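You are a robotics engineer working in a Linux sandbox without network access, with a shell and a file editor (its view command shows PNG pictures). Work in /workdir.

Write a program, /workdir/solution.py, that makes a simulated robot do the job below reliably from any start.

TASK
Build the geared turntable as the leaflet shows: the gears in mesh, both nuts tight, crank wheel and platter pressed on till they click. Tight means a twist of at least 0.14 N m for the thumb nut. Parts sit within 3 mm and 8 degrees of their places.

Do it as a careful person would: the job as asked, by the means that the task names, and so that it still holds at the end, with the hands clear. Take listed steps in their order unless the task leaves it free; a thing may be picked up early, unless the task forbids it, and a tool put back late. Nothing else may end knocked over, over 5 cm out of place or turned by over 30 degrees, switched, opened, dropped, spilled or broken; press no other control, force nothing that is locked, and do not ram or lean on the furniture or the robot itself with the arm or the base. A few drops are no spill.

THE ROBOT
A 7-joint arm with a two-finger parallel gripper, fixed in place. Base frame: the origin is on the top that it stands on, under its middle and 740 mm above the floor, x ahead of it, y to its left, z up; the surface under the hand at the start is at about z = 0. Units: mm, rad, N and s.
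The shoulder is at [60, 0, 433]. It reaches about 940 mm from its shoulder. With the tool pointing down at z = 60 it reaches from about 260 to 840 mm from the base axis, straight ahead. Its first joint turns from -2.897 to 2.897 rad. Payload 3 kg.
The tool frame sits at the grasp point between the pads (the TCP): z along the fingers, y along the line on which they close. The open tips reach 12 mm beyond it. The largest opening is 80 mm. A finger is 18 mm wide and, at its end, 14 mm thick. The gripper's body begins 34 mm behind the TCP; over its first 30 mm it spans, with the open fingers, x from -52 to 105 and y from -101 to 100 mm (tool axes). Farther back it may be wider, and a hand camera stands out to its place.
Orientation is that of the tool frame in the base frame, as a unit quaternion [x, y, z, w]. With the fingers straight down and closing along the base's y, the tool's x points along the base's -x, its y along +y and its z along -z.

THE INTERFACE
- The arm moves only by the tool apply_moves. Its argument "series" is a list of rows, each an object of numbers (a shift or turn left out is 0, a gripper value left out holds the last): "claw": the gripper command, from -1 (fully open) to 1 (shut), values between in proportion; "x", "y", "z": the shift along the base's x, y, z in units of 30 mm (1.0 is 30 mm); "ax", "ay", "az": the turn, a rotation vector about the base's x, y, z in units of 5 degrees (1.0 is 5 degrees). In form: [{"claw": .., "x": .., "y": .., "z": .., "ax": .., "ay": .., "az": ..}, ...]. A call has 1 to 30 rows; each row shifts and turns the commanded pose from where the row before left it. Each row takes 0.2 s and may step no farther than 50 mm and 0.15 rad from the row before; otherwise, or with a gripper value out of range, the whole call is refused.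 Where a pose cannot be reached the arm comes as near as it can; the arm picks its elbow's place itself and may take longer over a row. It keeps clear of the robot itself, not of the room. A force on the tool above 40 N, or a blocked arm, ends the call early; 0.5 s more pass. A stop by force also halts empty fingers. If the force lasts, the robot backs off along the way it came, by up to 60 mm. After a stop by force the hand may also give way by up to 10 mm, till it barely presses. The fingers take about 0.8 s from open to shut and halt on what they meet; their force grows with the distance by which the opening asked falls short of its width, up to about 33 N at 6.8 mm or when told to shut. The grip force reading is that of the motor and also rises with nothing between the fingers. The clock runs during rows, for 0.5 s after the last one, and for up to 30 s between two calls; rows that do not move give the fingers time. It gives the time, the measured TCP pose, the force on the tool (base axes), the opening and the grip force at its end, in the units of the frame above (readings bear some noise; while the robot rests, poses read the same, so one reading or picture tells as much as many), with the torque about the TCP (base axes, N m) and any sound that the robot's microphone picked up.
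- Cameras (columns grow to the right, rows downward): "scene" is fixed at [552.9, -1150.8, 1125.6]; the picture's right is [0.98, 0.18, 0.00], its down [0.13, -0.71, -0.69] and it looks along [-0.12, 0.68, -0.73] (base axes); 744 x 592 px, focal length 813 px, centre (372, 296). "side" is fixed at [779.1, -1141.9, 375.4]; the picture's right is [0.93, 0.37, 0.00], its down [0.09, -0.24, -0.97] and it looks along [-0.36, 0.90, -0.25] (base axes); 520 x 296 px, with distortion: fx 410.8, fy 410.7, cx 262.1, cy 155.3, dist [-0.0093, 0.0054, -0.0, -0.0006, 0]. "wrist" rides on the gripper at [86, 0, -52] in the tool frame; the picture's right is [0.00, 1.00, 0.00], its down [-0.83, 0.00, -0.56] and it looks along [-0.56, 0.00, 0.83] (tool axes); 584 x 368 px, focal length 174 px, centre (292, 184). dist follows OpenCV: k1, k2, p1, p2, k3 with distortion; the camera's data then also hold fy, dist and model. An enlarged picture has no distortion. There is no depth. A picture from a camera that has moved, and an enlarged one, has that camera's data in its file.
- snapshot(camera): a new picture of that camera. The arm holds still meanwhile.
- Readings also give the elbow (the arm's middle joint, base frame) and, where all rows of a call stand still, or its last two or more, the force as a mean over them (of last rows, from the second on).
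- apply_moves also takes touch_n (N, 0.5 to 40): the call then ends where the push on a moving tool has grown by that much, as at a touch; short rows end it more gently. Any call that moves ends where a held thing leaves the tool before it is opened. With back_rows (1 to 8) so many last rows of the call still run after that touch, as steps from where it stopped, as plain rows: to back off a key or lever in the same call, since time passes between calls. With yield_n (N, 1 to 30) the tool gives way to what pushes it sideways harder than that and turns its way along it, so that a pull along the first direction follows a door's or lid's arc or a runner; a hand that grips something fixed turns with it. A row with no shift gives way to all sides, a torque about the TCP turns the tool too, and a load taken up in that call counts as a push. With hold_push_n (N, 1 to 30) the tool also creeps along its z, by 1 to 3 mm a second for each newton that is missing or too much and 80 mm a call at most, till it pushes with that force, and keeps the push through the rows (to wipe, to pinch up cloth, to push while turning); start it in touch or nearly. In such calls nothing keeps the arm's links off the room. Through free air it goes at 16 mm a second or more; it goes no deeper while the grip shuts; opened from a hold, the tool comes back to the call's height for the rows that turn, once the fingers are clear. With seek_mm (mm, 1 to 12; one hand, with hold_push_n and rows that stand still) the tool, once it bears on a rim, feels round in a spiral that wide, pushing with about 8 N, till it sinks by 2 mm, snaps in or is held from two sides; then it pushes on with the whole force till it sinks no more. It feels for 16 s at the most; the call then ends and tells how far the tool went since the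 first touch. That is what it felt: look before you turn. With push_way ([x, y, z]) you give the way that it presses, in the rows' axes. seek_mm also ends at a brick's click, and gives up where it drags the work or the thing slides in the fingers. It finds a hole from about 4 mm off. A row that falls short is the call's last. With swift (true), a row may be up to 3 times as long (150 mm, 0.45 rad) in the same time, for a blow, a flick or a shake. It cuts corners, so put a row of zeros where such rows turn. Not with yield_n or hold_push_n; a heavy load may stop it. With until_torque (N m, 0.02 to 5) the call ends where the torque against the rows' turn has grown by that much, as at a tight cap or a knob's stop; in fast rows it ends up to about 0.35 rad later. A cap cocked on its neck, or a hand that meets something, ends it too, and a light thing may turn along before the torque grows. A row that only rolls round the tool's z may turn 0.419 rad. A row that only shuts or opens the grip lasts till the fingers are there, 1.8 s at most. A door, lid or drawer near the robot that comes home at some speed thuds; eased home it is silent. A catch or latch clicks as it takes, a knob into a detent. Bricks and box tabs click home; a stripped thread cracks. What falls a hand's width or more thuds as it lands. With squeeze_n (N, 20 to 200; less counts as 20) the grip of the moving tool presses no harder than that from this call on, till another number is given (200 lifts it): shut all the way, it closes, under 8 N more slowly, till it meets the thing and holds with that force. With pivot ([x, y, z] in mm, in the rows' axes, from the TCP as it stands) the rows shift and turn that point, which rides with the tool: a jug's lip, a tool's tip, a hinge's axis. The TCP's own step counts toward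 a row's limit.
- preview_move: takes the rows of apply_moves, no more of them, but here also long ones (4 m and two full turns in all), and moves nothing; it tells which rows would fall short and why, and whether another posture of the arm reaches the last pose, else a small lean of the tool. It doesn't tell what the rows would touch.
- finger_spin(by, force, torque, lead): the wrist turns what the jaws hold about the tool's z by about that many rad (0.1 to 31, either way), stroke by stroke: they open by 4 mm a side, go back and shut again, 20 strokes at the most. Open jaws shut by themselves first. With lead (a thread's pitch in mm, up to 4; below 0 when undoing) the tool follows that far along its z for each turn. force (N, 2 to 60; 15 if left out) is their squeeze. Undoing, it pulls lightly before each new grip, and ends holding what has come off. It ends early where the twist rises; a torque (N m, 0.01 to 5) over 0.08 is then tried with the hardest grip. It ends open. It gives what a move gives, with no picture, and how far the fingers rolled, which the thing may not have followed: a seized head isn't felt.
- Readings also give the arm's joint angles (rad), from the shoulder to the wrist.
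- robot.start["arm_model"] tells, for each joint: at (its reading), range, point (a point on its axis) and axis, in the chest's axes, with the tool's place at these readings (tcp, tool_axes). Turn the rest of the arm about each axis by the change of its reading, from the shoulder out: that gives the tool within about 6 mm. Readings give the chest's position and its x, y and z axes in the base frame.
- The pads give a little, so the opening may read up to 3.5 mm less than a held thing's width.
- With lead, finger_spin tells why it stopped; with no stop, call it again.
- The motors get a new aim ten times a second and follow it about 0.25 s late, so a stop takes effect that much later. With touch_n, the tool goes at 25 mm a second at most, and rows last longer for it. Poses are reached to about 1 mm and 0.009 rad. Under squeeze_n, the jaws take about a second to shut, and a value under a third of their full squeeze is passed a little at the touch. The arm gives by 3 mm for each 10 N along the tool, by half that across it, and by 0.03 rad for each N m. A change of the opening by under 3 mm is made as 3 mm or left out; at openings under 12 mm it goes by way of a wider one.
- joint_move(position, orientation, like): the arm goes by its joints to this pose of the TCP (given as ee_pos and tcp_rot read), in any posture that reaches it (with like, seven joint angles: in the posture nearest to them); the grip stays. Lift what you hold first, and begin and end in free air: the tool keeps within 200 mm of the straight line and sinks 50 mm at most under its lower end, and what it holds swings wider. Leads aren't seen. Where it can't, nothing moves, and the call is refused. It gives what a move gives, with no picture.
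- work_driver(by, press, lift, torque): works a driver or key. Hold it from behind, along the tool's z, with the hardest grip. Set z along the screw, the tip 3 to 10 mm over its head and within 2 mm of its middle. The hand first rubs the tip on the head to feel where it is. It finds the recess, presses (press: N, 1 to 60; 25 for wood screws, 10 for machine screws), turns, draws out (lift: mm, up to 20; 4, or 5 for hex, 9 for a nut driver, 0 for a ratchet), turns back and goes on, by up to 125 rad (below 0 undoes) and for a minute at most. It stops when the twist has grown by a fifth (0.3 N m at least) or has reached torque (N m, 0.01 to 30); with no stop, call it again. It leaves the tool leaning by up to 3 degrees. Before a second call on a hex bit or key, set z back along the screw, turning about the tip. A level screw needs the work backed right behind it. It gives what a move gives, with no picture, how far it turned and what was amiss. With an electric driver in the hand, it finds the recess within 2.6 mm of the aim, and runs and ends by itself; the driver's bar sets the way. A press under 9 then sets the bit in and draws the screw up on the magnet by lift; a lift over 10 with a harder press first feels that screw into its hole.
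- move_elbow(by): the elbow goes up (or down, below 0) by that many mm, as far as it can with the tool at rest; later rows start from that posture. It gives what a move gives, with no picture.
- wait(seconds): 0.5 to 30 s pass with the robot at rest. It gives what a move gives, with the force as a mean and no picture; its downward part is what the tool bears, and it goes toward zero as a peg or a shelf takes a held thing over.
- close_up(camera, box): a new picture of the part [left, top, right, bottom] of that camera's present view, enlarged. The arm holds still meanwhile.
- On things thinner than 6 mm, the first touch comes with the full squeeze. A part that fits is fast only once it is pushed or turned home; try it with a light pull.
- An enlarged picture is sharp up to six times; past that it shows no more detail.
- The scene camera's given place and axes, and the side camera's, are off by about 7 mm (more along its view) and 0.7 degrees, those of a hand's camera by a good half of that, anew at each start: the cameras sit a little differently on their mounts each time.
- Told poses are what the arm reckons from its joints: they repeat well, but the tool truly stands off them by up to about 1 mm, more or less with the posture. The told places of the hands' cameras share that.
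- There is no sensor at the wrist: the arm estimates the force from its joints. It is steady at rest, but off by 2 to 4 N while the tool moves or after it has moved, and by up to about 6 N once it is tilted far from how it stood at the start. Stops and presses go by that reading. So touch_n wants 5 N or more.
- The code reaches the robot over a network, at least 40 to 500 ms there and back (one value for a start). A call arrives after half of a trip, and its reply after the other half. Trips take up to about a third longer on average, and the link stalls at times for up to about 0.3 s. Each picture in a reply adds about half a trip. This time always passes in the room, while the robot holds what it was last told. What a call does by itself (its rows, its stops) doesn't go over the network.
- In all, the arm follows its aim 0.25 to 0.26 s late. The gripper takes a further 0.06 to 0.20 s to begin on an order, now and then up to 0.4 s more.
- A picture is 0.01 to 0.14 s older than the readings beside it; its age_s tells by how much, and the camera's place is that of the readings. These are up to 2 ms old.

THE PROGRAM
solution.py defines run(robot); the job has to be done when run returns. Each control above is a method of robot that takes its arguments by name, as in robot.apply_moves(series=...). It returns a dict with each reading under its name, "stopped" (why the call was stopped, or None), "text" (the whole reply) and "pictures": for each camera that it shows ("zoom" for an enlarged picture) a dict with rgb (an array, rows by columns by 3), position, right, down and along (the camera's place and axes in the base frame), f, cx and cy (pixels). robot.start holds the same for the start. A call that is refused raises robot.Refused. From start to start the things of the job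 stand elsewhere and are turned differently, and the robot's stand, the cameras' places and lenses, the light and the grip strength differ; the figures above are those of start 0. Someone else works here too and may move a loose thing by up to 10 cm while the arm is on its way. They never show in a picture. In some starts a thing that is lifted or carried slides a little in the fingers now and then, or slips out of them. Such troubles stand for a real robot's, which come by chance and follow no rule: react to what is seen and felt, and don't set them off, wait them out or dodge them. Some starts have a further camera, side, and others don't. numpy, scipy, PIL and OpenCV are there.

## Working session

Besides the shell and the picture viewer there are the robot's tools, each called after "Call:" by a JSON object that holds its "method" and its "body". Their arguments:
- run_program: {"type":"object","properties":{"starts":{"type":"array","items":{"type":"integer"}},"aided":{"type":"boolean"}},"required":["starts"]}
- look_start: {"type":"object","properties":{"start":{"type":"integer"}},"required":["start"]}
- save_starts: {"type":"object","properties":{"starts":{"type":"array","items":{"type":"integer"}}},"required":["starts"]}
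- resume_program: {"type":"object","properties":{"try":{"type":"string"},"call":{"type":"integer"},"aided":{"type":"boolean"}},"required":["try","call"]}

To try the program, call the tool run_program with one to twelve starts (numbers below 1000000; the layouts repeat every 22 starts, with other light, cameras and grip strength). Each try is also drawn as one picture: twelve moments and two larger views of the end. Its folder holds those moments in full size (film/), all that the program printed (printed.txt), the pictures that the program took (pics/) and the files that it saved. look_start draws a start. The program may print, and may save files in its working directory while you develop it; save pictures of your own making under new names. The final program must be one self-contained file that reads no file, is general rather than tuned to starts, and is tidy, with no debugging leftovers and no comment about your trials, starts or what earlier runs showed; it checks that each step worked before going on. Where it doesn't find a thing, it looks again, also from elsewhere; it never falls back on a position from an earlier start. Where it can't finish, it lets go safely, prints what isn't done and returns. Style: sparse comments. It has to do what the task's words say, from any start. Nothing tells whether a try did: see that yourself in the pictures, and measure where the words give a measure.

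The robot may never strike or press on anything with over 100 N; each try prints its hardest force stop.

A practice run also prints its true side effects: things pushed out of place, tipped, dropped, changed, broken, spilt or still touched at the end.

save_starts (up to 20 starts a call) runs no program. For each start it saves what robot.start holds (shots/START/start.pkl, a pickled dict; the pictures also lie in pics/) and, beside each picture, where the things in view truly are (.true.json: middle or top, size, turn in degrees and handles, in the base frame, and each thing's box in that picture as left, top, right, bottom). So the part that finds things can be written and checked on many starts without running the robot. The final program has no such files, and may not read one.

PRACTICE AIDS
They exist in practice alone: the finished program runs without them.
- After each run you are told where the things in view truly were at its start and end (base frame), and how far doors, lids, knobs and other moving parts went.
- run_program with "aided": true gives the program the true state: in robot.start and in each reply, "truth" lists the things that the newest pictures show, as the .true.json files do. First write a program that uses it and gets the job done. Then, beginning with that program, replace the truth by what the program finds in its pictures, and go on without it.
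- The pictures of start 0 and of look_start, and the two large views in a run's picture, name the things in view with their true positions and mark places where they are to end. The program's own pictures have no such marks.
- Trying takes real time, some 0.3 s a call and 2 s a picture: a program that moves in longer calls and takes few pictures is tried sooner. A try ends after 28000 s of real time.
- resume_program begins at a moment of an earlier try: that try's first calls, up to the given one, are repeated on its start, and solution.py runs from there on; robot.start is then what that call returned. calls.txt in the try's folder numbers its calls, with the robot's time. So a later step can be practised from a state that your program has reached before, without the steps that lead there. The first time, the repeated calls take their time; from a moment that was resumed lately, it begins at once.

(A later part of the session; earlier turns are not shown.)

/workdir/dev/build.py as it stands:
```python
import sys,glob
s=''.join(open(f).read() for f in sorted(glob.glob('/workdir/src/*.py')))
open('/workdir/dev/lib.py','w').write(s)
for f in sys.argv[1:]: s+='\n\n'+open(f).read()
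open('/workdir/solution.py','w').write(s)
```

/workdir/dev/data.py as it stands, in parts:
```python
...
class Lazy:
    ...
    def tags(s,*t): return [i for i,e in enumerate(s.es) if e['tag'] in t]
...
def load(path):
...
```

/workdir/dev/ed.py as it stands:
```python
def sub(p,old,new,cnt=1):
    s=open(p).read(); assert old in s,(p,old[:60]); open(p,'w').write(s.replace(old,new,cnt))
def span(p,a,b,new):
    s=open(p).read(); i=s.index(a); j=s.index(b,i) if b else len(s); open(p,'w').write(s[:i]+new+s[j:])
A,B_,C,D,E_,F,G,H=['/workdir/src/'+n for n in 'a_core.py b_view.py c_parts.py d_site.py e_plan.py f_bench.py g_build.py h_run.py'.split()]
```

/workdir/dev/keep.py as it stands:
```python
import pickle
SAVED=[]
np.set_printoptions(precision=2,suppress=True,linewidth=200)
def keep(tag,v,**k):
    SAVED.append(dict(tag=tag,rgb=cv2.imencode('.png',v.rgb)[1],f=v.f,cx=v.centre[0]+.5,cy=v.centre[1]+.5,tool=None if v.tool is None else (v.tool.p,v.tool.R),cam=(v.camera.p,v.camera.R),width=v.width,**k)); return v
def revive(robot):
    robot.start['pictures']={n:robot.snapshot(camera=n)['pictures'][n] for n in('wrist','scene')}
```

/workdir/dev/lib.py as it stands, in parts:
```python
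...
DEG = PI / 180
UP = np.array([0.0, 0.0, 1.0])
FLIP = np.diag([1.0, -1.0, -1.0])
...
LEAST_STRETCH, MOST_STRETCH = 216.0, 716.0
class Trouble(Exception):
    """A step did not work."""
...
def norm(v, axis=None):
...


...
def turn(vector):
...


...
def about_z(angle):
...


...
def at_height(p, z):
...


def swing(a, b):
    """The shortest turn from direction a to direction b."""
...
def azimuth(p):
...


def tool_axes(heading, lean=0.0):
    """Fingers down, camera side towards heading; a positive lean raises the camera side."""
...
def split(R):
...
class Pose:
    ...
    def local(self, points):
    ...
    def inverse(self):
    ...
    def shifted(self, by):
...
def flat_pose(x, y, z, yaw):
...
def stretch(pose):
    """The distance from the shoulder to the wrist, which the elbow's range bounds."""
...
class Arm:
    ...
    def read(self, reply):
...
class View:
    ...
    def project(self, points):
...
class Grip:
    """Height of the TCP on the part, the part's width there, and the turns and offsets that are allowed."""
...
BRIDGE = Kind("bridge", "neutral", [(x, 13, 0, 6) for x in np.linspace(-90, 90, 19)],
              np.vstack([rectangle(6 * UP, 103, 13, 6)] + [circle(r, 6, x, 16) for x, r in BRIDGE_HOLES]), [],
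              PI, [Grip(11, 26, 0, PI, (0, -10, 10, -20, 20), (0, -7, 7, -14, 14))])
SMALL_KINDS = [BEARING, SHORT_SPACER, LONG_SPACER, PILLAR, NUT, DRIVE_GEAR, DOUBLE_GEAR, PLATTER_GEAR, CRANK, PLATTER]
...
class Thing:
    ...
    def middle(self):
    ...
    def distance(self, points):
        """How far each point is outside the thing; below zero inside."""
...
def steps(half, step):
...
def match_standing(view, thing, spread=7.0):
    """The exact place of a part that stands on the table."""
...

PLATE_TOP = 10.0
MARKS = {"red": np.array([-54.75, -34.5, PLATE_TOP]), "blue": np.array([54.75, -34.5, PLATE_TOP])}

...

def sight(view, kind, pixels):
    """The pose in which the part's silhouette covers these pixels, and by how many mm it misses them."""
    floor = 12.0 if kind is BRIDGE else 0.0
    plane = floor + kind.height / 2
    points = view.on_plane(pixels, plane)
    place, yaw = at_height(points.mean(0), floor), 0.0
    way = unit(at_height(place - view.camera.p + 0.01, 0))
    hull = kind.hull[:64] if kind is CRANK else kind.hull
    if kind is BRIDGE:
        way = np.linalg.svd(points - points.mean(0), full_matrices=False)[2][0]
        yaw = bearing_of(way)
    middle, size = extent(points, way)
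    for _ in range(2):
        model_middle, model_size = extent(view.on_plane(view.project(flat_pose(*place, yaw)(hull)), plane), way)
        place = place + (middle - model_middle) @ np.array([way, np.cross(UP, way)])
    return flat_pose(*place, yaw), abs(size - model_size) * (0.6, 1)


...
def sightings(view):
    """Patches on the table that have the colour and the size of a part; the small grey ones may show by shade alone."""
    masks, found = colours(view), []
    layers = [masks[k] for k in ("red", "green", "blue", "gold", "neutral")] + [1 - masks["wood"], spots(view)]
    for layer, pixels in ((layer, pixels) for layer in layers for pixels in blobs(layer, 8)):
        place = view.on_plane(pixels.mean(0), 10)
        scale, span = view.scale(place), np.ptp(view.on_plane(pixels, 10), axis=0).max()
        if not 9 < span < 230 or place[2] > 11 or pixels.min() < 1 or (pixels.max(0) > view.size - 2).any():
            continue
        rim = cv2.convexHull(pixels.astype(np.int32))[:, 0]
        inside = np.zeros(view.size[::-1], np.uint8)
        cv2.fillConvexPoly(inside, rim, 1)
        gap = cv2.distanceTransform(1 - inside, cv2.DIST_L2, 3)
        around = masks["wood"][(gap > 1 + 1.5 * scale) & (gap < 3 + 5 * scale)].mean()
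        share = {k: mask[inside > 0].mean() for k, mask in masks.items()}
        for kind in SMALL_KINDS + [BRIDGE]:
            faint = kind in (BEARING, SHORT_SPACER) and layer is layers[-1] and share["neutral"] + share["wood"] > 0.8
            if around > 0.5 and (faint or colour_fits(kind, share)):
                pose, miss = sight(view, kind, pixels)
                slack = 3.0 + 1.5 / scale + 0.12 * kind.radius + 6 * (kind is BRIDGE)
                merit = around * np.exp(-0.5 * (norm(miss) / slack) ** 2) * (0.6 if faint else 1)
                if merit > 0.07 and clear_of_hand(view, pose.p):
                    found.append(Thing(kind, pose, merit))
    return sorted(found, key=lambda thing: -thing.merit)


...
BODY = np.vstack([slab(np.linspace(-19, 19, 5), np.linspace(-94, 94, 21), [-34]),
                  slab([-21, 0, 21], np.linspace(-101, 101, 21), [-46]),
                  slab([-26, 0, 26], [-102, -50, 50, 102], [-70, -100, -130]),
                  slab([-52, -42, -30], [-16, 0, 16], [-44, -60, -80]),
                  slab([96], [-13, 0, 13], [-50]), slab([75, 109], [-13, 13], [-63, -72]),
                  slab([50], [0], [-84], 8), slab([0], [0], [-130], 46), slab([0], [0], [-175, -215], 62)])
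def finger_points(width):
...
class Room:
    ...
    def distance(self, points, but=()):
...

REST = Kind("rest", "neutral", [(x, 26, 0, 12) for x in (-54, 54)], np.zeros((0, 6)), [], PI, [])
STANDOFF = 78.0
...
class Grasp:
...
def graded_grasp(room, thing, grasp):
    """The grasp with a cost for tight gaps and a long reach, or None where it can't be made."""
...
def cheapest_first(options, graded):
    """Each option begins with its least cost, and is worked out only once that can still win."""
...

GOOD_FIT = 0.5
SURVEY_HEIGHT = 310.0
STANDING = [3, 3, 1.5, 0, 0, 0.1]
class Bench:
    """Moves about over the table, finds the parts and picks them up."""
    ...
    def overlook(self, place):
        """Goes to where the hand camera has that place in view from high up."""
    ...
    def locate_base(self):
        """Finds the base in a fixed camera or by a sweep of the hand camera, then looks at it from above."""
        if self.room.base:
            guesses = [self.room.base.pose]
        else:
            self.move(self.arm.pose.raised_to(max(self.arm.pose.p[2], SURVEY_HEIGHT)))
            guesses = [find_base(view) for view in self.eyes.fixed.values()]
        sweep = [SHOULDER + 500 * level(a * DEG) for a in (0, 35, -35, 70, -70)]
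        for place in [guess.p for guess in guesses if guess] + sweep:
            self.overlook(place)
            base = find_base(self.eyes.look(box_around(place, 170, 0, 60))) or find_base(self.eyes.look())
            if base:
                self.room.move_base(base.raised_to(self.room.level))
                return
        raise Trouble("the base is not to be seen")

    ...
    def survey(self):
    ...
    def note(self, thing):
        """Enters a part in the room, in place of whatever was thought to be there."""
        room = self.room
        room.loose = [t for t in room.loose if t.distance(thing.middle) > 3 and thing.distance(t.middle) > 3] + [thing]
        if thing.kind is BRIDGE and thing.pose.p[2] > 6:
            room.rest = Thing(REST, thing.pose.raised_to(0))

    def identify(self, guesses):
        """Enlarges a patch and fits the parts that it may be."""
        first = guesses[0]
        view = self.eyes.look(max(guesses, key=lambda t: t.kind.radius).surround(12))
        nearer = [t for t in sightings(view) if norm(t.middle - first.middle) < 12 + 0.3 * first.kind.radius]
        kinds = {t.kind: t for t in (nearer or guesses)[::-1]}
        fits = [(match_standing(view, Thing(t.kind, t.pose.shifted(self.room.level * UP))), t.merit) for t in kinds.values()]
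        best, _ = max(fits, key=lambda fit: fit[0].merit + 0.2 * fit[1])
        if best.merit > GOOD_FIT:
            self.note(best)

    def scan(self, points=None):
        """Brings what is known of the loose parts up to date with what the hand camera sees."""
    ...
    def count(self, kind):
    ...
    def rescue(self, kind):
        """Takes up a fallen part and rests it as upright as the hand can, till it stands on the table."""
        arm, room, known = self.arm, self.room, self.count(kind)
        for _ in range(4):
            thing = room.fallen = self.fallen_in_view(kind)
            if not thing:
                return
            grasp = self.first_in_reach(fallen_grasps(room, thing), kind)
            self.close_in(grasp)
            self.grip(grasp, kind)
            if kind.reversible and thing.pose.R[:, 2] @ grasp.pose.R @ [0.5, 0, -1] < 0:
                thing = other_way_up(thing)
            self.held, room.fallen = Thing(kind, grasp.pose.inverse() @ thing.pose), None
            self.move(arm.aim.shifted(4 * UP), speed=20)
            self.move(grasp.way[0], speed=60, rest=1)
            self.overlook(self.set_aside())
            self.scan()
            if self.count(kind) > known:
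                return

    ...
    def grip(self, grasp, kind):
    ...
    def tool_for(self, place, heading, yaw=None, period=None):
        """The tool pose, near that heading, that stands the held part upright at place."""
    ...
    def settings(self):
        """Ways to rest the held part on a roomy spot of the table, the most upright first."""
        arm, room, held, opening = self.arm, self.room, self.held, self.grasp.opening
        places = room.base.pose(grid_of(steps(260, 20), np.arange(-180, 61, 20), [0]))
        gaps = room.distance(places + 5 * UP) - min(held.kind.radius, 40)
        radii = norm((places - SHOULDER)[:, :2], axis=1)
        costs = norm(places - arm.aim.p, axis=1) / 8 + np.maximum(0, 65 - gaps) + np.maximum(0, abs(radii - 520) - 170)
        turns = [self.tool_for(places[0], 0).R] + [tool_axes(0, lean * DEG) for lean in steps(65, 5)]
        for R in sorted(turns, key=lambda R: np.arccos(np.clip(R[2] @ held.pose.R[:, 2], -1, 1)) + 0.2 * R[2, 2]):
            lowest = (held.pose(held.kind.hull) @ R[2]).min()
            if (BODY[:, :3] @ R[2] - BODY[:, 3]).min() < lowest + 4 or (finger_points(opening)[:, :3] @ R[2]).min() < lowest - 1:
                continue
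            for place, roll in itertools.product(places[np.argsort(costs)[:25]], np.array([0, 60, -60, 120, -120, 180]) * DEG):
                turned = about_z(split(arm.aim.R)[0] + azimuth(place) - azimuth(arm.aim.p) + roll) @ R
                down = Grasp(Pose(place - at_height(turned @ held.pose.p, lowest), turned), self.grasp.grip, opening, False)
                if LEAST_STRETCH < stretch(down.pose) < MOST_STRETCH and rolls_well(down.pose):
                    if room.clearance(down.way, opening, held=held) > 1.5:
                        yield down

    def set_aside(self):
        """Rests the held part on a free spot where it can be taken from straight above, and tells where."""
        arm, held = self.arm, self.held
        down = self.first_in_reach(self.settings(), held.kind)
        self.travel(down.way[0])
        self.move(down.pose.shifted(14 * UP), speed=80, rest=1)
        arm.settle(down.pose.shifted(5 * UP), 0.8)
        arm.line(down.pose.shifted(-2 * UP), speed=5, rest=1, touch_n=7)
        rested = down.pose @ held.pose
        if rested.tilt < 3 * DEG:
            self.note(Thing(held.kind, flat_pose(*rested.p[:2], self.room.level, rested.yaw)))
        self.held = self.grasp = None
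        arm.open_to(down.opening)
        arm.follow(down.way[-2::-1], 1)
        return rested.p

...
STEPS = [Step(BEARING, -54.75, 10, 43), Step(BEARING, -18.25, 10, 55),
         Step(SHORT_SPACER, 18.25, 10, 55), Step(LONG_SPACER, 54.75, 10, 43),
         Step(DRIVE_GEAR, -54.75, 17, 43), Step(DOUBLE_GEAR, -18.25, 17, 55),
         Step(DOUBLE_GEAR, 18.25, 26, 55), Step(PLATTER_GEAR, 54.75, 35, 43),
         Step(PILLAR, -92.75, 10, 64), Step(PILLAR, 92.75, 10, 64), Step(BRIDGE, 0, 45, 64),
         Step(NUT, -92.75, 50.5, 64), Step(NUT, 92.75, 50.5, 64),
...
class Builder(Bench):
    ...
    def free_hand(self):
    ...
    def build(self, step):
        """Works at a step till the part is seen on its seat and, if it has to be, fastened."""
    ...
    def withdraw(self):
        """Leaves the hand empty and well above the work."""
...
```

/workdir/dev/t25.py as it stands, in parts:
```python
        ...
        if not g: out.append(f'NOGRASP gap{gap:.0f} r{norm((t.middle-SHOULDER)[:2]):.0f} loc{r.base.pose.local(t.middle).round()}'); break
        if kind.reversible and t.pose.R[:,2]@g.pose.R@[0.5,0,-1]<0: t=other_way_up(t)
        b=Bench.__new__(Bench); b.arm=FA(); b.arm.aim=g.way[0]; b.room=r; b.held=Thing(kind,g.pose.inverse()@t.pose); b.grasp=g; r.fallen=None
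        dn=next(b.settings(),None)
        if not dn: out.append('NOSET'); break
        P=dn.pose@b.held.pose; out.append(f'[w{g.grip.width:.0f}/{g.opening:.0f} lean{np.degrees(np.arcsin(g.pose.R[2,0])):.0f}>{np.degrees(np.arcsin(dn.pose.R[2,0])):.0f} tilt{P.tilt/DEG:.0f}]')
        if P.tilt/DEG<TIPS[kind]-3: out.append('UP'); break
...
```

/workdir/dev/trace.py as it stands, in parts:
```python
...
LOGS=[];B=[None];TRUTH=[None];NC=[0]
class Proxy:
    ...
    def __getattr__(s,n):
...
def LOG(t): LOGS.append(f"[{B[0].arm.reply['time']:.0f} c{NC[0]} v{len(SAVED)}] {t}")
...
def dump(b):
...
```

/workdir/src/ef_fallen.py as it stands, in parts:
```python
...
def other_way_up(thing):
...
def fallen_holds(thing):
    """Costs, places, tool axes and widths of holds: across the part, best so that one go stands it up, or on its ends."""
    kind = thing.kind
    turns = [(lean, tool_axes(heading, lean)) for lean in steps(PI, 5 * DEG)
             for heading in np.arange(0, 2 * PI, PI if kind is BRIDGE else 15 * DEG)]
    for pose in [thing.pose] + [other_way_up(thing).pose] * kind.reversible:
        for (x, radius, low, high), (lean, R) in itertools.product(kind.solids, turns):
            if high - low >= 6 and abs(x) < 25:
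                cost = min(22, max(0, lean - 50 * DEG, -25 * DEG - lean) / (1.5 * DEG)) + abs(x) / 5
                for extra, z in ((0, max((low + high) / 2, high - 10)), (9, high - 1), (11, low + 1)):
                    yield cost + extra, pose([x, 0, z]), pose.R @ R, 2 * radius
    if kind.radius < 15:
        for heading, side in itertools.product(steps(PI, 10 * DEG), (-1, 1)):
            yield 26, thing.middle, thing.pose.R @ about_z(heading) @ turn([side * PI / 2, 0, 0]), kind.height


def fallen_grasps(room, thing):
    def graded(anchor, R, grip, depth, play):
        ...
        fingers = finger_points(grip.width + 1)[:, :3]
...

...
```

```bash
cd /workdir; python3 - <<'E'
import sys; sys.path.insert(0,'dev')
from ed import *
EF='/workdir/src/ef_fallen.py'
span(EF,"def fallen_grasps(",None,'''def rests(held, opening):
    """Costs, tool axes and TCP heights with which the held part can be let go over the table, the most upright first."""
    axis, found = held.pose.R[:, 2], []
    for R in [turn(swing(FLIP @ axis, UP)) @ FLIP] + [tool_axes(0, lean * DEG) for lean in steps(60, 5)]:
        foot = (held.pose(held.kind.hull) @ R[2]).min()
        lowest = min(foot, (finger_points(opening)[:, :3] @ R[2]).min() - 0.5, (BODY[:, :3] @ R[2] - BODY[:, 3]).min() - 4)
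        if foot - lowest < 3.5:
            found.append((np.arccos(np.clip(R[2] @ axis, -1, 1)) / DEG + 4 * (foot - lowest) + 5 * (1 + R[2, 2]), R, -lowest))
    return sorted(found, key=lambda entry: entry[0])


def held_by(tool, thing):
    """The part in the tool's axes; where both ends are alike, that one counts as the top which is easier to raise."""
    flip = thing.kind.reversible and thing.pose.R[:, 2] @ tool.R @ [0.5, 0, -1] < 0
    return Thing(thing.kind, tool.inverse() @ (other_way_up(thing) if flip else thing).pose)


def fallen_grasps(room, thing):
    def graded(anchor, R, grip, slide, depth, play):
        pose, opening = Pose(anchor - R @ [slide, 0, depth], R), min(80.0, grip.width + play)
        pose = pose.shifted(UP * max(0, room.level + 1.5 - pose(finger_points(opening)[:, :3])[:, 2].min()))
        along, _, deep = pose.local(anchor)
        if abs(along) < 7 and deep < 10 and thing.distance(pose(finger_points(grip.width + 1)[:, :3])).min() > -0.5:
            result = graded_grasp(room, thing, Grasp(pose, grip, opening, False))
            for cost, _, _ in rests(held_by(pose, thing), opening) if result else []:
                return result[0] - 5 + min(cost, 70) / 5 + max(0, deep - 8), result[1]

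    options = [(cost + extra + np.arccos(min(1, -R[2, 2])) / (12 * DEG), anchor, R, Grip(0, width), slide, depth, play)
               for cost, anchor, R, width in fallen_holds(thing) if -R[2, 2] > np.cos(56 * DEG) and abs(R[2, 1]) < 0.6
               for extra, depth, play in ((0, 3, 14), (2, 8, 14), (5, 3, 7), (7, 8, 7)) for slide in (0, -4, 4)]
    return cheapest_first(options, graded)
''')
sub(F,'''            if kind.reversible and thing.pose.R[:, 2] @ grasp.pose.R @ [0.5, 0, -1] < 0:
                thing = other_way_up(thing)
            self.held, room.fallen = Thing(kind, grasp.pose.inverse() @ thing.pose), None
''','''            self.held, room.fallen = held_by(grasp.pose, thing), None
''')
span(F,"        turns = [self.tool_for(places[0], 0).R]","                if LEAST_STRETCH < stretch(down.pose)",'''        for _, R, height in rests(held, opening):
            for place, roll in itertools.product(places[np.argsort(costs)[:25]], np.array([0, 60, -60, 120, -120, 180]) * DEG):
                turned = about_z(split(arm.aim.R)[0] + azimuth(place) - azimuth(arm.aim.p) + roll) @ R
                down = Grasp(Pose(place - at_height(turned @ held.pose.p, -height), turned), self.grasp.grip, opening, False)
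''')
sub('dev/t25.py',"        if kind.reversible and t.pose.R[:,2]@g.pose.R@[0.5,0,-1]<0: t=other_way_up(t)\n","")
sub('dev/t25.py',"b.held=Thing(kind,g.pose.inverse()@t.pose)","b.held=held_by(g.pose,t)")
sub('dev/t25.py',"tilt{P.tilt/DEG:.0f}]","tilt{P.tilt/DEG:.0f} deep{b.held.middle[2]:.0f} drop{P(kind.hull)[:,2].min()-r.level:.1f}]")
sub('dev/t25.py',"NUT:60","NUT:65")
E
python3 dev/build.py; cd dev; (timeout 500 python3 t25.py 1 25 > /tmp/o1 2>&1 &) ; timeout 500 python3 t25.py 2 25 > /tmp/o2 2>&1; sleep 40; cat /tmp/o1 /tmp/o2 | sort -k2
```

```text
13 drive gear [w11/25 lean-26>50 tilt0 deep15 drop-0.0] UP 0s
1 drive gear [w11/25 lean-26>50 tilt0 deep15 drop0.0] UP 0s
1 drive gear [w11/25 lean-26>50 tilt0 deep20 drop0.0] UP 1s
9 drive gear [w11/25 lean-26>50 tilt0 deep20 drop0.0] UP 1s
1 drive gear [w11/25 lean-27>50 tilt0 deep15 drop0.0] UP 0s
10 drive gear [w11/25 lean-27>50 tilt0 deep15 drop0.0] UP 0s
3 drive gear [w14/28 lean-26>50 tilt0 deep5 drop0.0] UP 0s
5 long spacer [w14/21 lean-30>50 tilt10 deep8 drop-0.0] UP 2s
5 long spacer [w14/21 lean50>-35 tilt5 deep10 drop-0.0] UP 2s
13 long spacer [w14/28 lean-20>50 tilt20 deep8 drop-0.0] UP 2s
2 long spacer [w14/28 lean-25>50 tilt15 deep8 drop-0.0] UP 1s
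9 long spacer [w14/28 lean-25>50 tilt15 deep8 drop0.0] UP 0s
10 long spacer [w14/28 lean-25>50 tilt15 deep8 drop0.0] UP 1s
5 long spacer [w14/28 lean-25>50 tilt15 deep8 drop0.0] UP 1s
12 long spacer [w14/28 lean-30>45 tilt15 deep8 drop0.0] UP 1s
12 long spacer [w14/28 lean-30>45 tilt15 deep8 drop0.0] UP 1s
3 long spacer [w14/28 lean-30>50 tilt10 deep8 drop0.0] UP 0s
4 pillar [w14/21 lean-25>55 tilt10 deep10 drop-0.0] UP 8s
11 pillar [w14/28 lean-25>60 tilt5 deep13 drop0.0] UP 6s
4 pillar [w14/28 lean-30>55 tilt5 deep11 drop-0.0] UP 0s
1 pillar [w14/28 lean-30>55 tilt5 deep11 drop0.0] UP 0s
13 pillar [w14/28 lean-30>55 tilt5 deep11 drop0.0] UP 0s
5 pillar [w14/28 lean-30>55 tilt5 deep11 drop0.0] UP 0s
9 pillar [w14/28 lean-30>55 tilt5 deep11 drop0.0] UP 0s
7 pillar [w14/28 lean-30>60 tilt0 deep13 drop0.5] UP 0s
1 pillar [w14/28 lean-5>60 tilt25 deep8 drop-0.0] [w14/28 lean-30>55 tilt5 deep11 drop-0.0] UP 7s
8 pillar [w35/49 lean-0>0 tilt90 deep7 drop-0.0] [w14/28 lean-30>55 tilt5 deep11 drop0.0] UP 5s
13 short spacer [w14/28 lean-20>50 tilt20 deep10 drop-0.0] UP 1s
3 short spacer [w14/28 lean-20>50 tilt20 deep10 drop-0.0] UP 1s
7 short spacer [w14/28 lean-25>45 tilt20 deep9 drop1.1] UP 2s
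1 short spacer [w14/28 lean-30>45 tilt15 deep9 drop1.9] UP 0s
7 short spacer [w14/28 lean-30>45 tilt15 deep9 drop1.9] UP 0s
8 short spacer [w14/28 lean-30>45 tilt15 deep9 drop1.9] UP 1s
9 short spacer [w14/28 lean-30>45 tilt15 deep9 drop1.9] UP 1s
8 short spacer [w16/30 lean-0>0 tilt90 deep7 drop-0.0] [w14/28 lean-30>45 tilt15 deep9 drop1.9] UP 6s
13 short spacer [w16/30 lean-0>0 tilt90 deep7 drop0.0] [w14/28 lean-30>35 tilt25 deep7 drop3.1] UP 7s
11 thumb nut [w11/25 lean-0>0 tilt90 deep4 drop-0.0] [w19/33 lean45>-30 tilt15 deep9 drop0.6] UP 4s
11 thumb nut [w11/25 lean10>0 tilt90 deep6 drop-0.0] [w19/33 lean-25>50 tilt15 deep8 drop0.9] UP 4s
2 thumb nut [w19/33 lean-15>50 tilt25 deep6 drop3.3] UP 4s
5 thumb nut [w19/33 lean-15>50 tilt25 deep7 drop-0.0] UP 6s
11 thumb nut [w19/33 lean-20>45 tilt25 deep8 drop3.5] UP 3s
4 thumb nut [w19/33 lean-20>50 tilt20 deep8 drop0.2] UP 4s
10 thumb nut [w19/33 lean-25>50 tilt15 deep8 drop0.9] UP 1s
2 thumb nut [w19/33 lean-25>50 tilt15 deep8 drop0.9] UP 1s
8 thumb nut [w19/33 lean-25>50 tilt15 deep8 drop0.9] UP 1s
11 thumb nut [w19/33 lean-30>40 tilt20 deep9 drop3.2] UP 3s
4 thumb nut [w19/33 lean-30>45 tilt15 deep9 drop0.6] UP 1s
5 thumb nut [w19/33 lean0>50 tilt40 deep8 drop-0.0] UP 8s
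13 thumb nut [w19/33 lean35>-30 tilt25 deep9 drop0.0] UP 4s
8 thumb nut [w19/33 lean5>50 tilt45 deep5 drop2.5] UP 8s
```

```bash
cd /workdir; python3 - <<'E'
import sys; sys.path.insert(0,'dev')
from ed import *
EF='/workdir/src/ef_fallen.py'
sub(EF," + abs(x) / 5\n"," + abs(x) / 5 + 20 / (high - low)\n")
sub(EF,"            yield 26,","            yield 28,")
span(D,"def sight(view, kind, pixels):","    plane = floor",'''def sight(view, kind, pixels, floor):
    """The pose in which the part's silhouette covers these pixels, and by how many mm it misses them."""
''')
sub(D,"        for kind in SMALL_KINDS + [BRIDGE]:\n","        for kind, floor in [(kind, 0.0) for kind in SMALL_KINDS] + [(BRIDGE, REST_TOP), (BRIDGE, 0.0)]:\n")
sub(D,"sight(view, kind, pixels)\n                slack","sight(view, kind, pixels, floor)\n                slack")
sub(D,"PLATE_TOP = 10.0\n","PLATE_TOP, REST_TOP = 10.0, 12.0\n")
sub(E_,"[(x, 26, 0, 12) for","[(x, 26, 0, REST_TOP) for")
sub(F,"kinds = {t.kind: t for t in","kinds = {(t.kind, round(t.pose.p[2])): t for t in")
sub(F,"thing.pose.p[2] > 6:","thing.pose.p[2] > REST_TOP / 2:")
sub(G,'''        self.overlook(place)
        self.scan()
        if doubtful:
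            room.loose = [t for t in room.loose if t.kind is not kind or norm((t.middle - place)[:2]) > 40]
''','''        self.overlook(place)
        self.scan()
        room.loose = [t for t in room.loose if t.kind is not kind or
                      (t.merit > SURE_FIT and not (doubtful and norm((t.middle - place)[:2]) < 40))]
''')
sub(F,"GOOD_FIT = 0.5\n","GOOD_FIT, SURE_FIT = 0.5, 0.62\n")
sub(F,"self.note(Thing(held.kind, flat_pose(*rested.p[:2], self.room.level, rested.yaw)))","self.note(Thing(held.kind, flat_pose(*rested.p[:2], self.room.level, rested.yaw), 1.0))")
E
python3 dev/build.py; cd dev; cat > t26.py <<'E'
from t22 import *
for s in (1,2,3,4,5,7,8,9,10,11,12,13):
    d=load(f'030_start{s}'); V=d['views']
    for i in V.tags('identify')[:40]:
        if V.es[i]['call']>110: break
        v=V[i]; ss=[t for t in sightings(v) if t.kind is BRIDGE]
        if ss and norm(v.project(ss[0].middle)-v.size/2)<60:
            ks={round(t.pose.p[2]):t for t in ss[::-1]}
            print(s,i,[(z,round(t.merit,2),round(float(match_standing(v,Thing(BRIDGE,t.pose.shifted(v.base.pose.p[2]*UP))).merit),2)) for z,t in ks.items()],flush=True)
E
python3 t26.py
```

```text
1 29 [(12, np.float64(0.6), 0.72), (0, np.float64(0.55), 0.44)]
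2 28 [(0, np.float64(0.52), 0.47), (12, np.float64(0.58), 0.79)]
3 26 [(0, np.float64(0.53), 0.49), (12, np.float64(0.58), 0.73)]
4 29 [(0, np.float64(0.53), 0.44), (12, np.float64(0.59), 0.7)]
5 29 [(0, np.float64(0.54), 0.19), (12, np.float64(0.59), 0.76)]
7 27 [(0, np.float64(0.56), 0.39), (12, np.float64(0.61), 0.74)]
8 27 [(0, np.float64(0.55), 0.39), (12, np.float64(0.61), 0.75)]
9 26 [(0, np.float64(0.56), 0.46), (12, np.float64(0.61), 0.74)]
10 28 [(0, np.float64(0.51), 0.49), (12, np.float64(0.56), 0.79)]
11 30 [(0, np.float64(0.5), 0.5), (12, np.float64(0.55), 0.81)]
12 26 [(0, np.float64(0.55), 0.49), (12, np.float64(0.6), 0.76)]
13 26 [(0, np.float64(0.52), 0.48), (12, np.float64(0.57), 0.76)]
13 36 [(12, np.float64(0.45), 0.19), (0, np.float64(0.46), 0.2)]
```

```bash
cd /workdir; cat > dev/main4.py <<'E'
STARTS={483:0,457:1,465:2,426:3,485:4,432:5,551:6,121:7,107:8,505:9,269:10,506:11,6:12,547:13,444:14,493:15,59:16,484:17,238:18,447:19,228:20,362:21}
DROP_ONLY={1:[3,8,4,13,2,10,5,11],2:[8,4,14,3,10,0,7,11],5:[4,3,10,8,13,2,14,5],8:[8,3,4,2,7,14,10,11],10:[3,4,8,13,10,11,2,5],12:[4,8,3,14,2,13,0,10]}
ARMED=[None]
class Done(Exception): pass
class Inj(Proxy):
    def apply_moves(s,**k):
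        rows=k['series']; f=Proxy.__getattr__(s,'apply_moves')
        if ARMED[0] is not None and len(rows)>5 and sum(abs(r.get('x',0))+abs(r.get('y',0)) for r in rows)>1:
            n=min(ARMED[0],len(rows)-4); ARMED[0]=None
            rows=[dict(r) for r in rows[:n+3]]; rows[n]['claw']=-0.6 if B[0].arm.width<50 else -1
            arm=B[0].arm; arm.read(f(series=rows)); arm.aim=arm.pose; LOG('DROPPED '+B[0].held.kind.name+f' at {arm.pose.p.round()}'); B[0].held=None
            raise Trouble('injected')
        return f(**k)
def truths(kind): return str([(e['centre'],e['tilt']) for e in TRUTH[0] or [] if kind.name in e['name'] or e['tilt']>10 and 'leaf' not in e['name']])
_scan=Bench.scan
def scan(s,*a):
    _scan(s,*a)
    if sys._getframe(1).f_code.co_name in('recover','rescue'): LOG(f'  TRUE {truths(CUR[0].kind)} count{s.count(CUR[0].kind)} '+str([round(float(t.merit),2) for t in s.room.loose if t.kind is CUR[0].kind]))
Bench.scan=scan
CUR=[None]
def run(robot):
    b=B[0]=Builder(Inj(robot)); n=STARTS[int(robot.start['ee_pos'][0])]; rng=np.random.default_rng(n+SEED)
    todo=set(); only=n in DROP_ONLY; thread=b.thread_on
    def thread_on(step):
        if id(step) in todo: todo.remove(id(step)); ARMED[0]=int(rng.integers(2,9))
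        elif only: b.set_aside(); raise Done()
        thread(step)
    b.thread_on=thread_on
    try:
        b.survey()
        if only:
            b.inspect=lambda step: None
            for k in DROP_ONLY[n]:
                step=CUR[0]=STEPS[k]; todo.add(id(step)); b.wanted_yaw=lambda step:(None,None)
                try: b.build(step)
                except Done: LOG(f'OK {step.kind.name} {b.count(step.kind)}')
                except Trouble: LOG('GAVE UP '+step.kind.name); b.free_hand()
        else:
            todo|={id(STEPS[k]) for k in rng.choice(15,2,replace=False)}
            for step in STEPS: CUR[0]=step; b.build(step)
        b.withdraw()
    except Exception: print(traceback.format_exc()[-700:])
    print(len(b.room.built),'built; troubles',sum('TROUBLE' in l for l in LOGS),'t',b.arm.reply['time'])
    dump(b)
SEED=0
E
python3 dev/build.py dev/keep.py dev/trace.py dev/main4.py; python3 -c "import solution"
```

```text
(no output)
```

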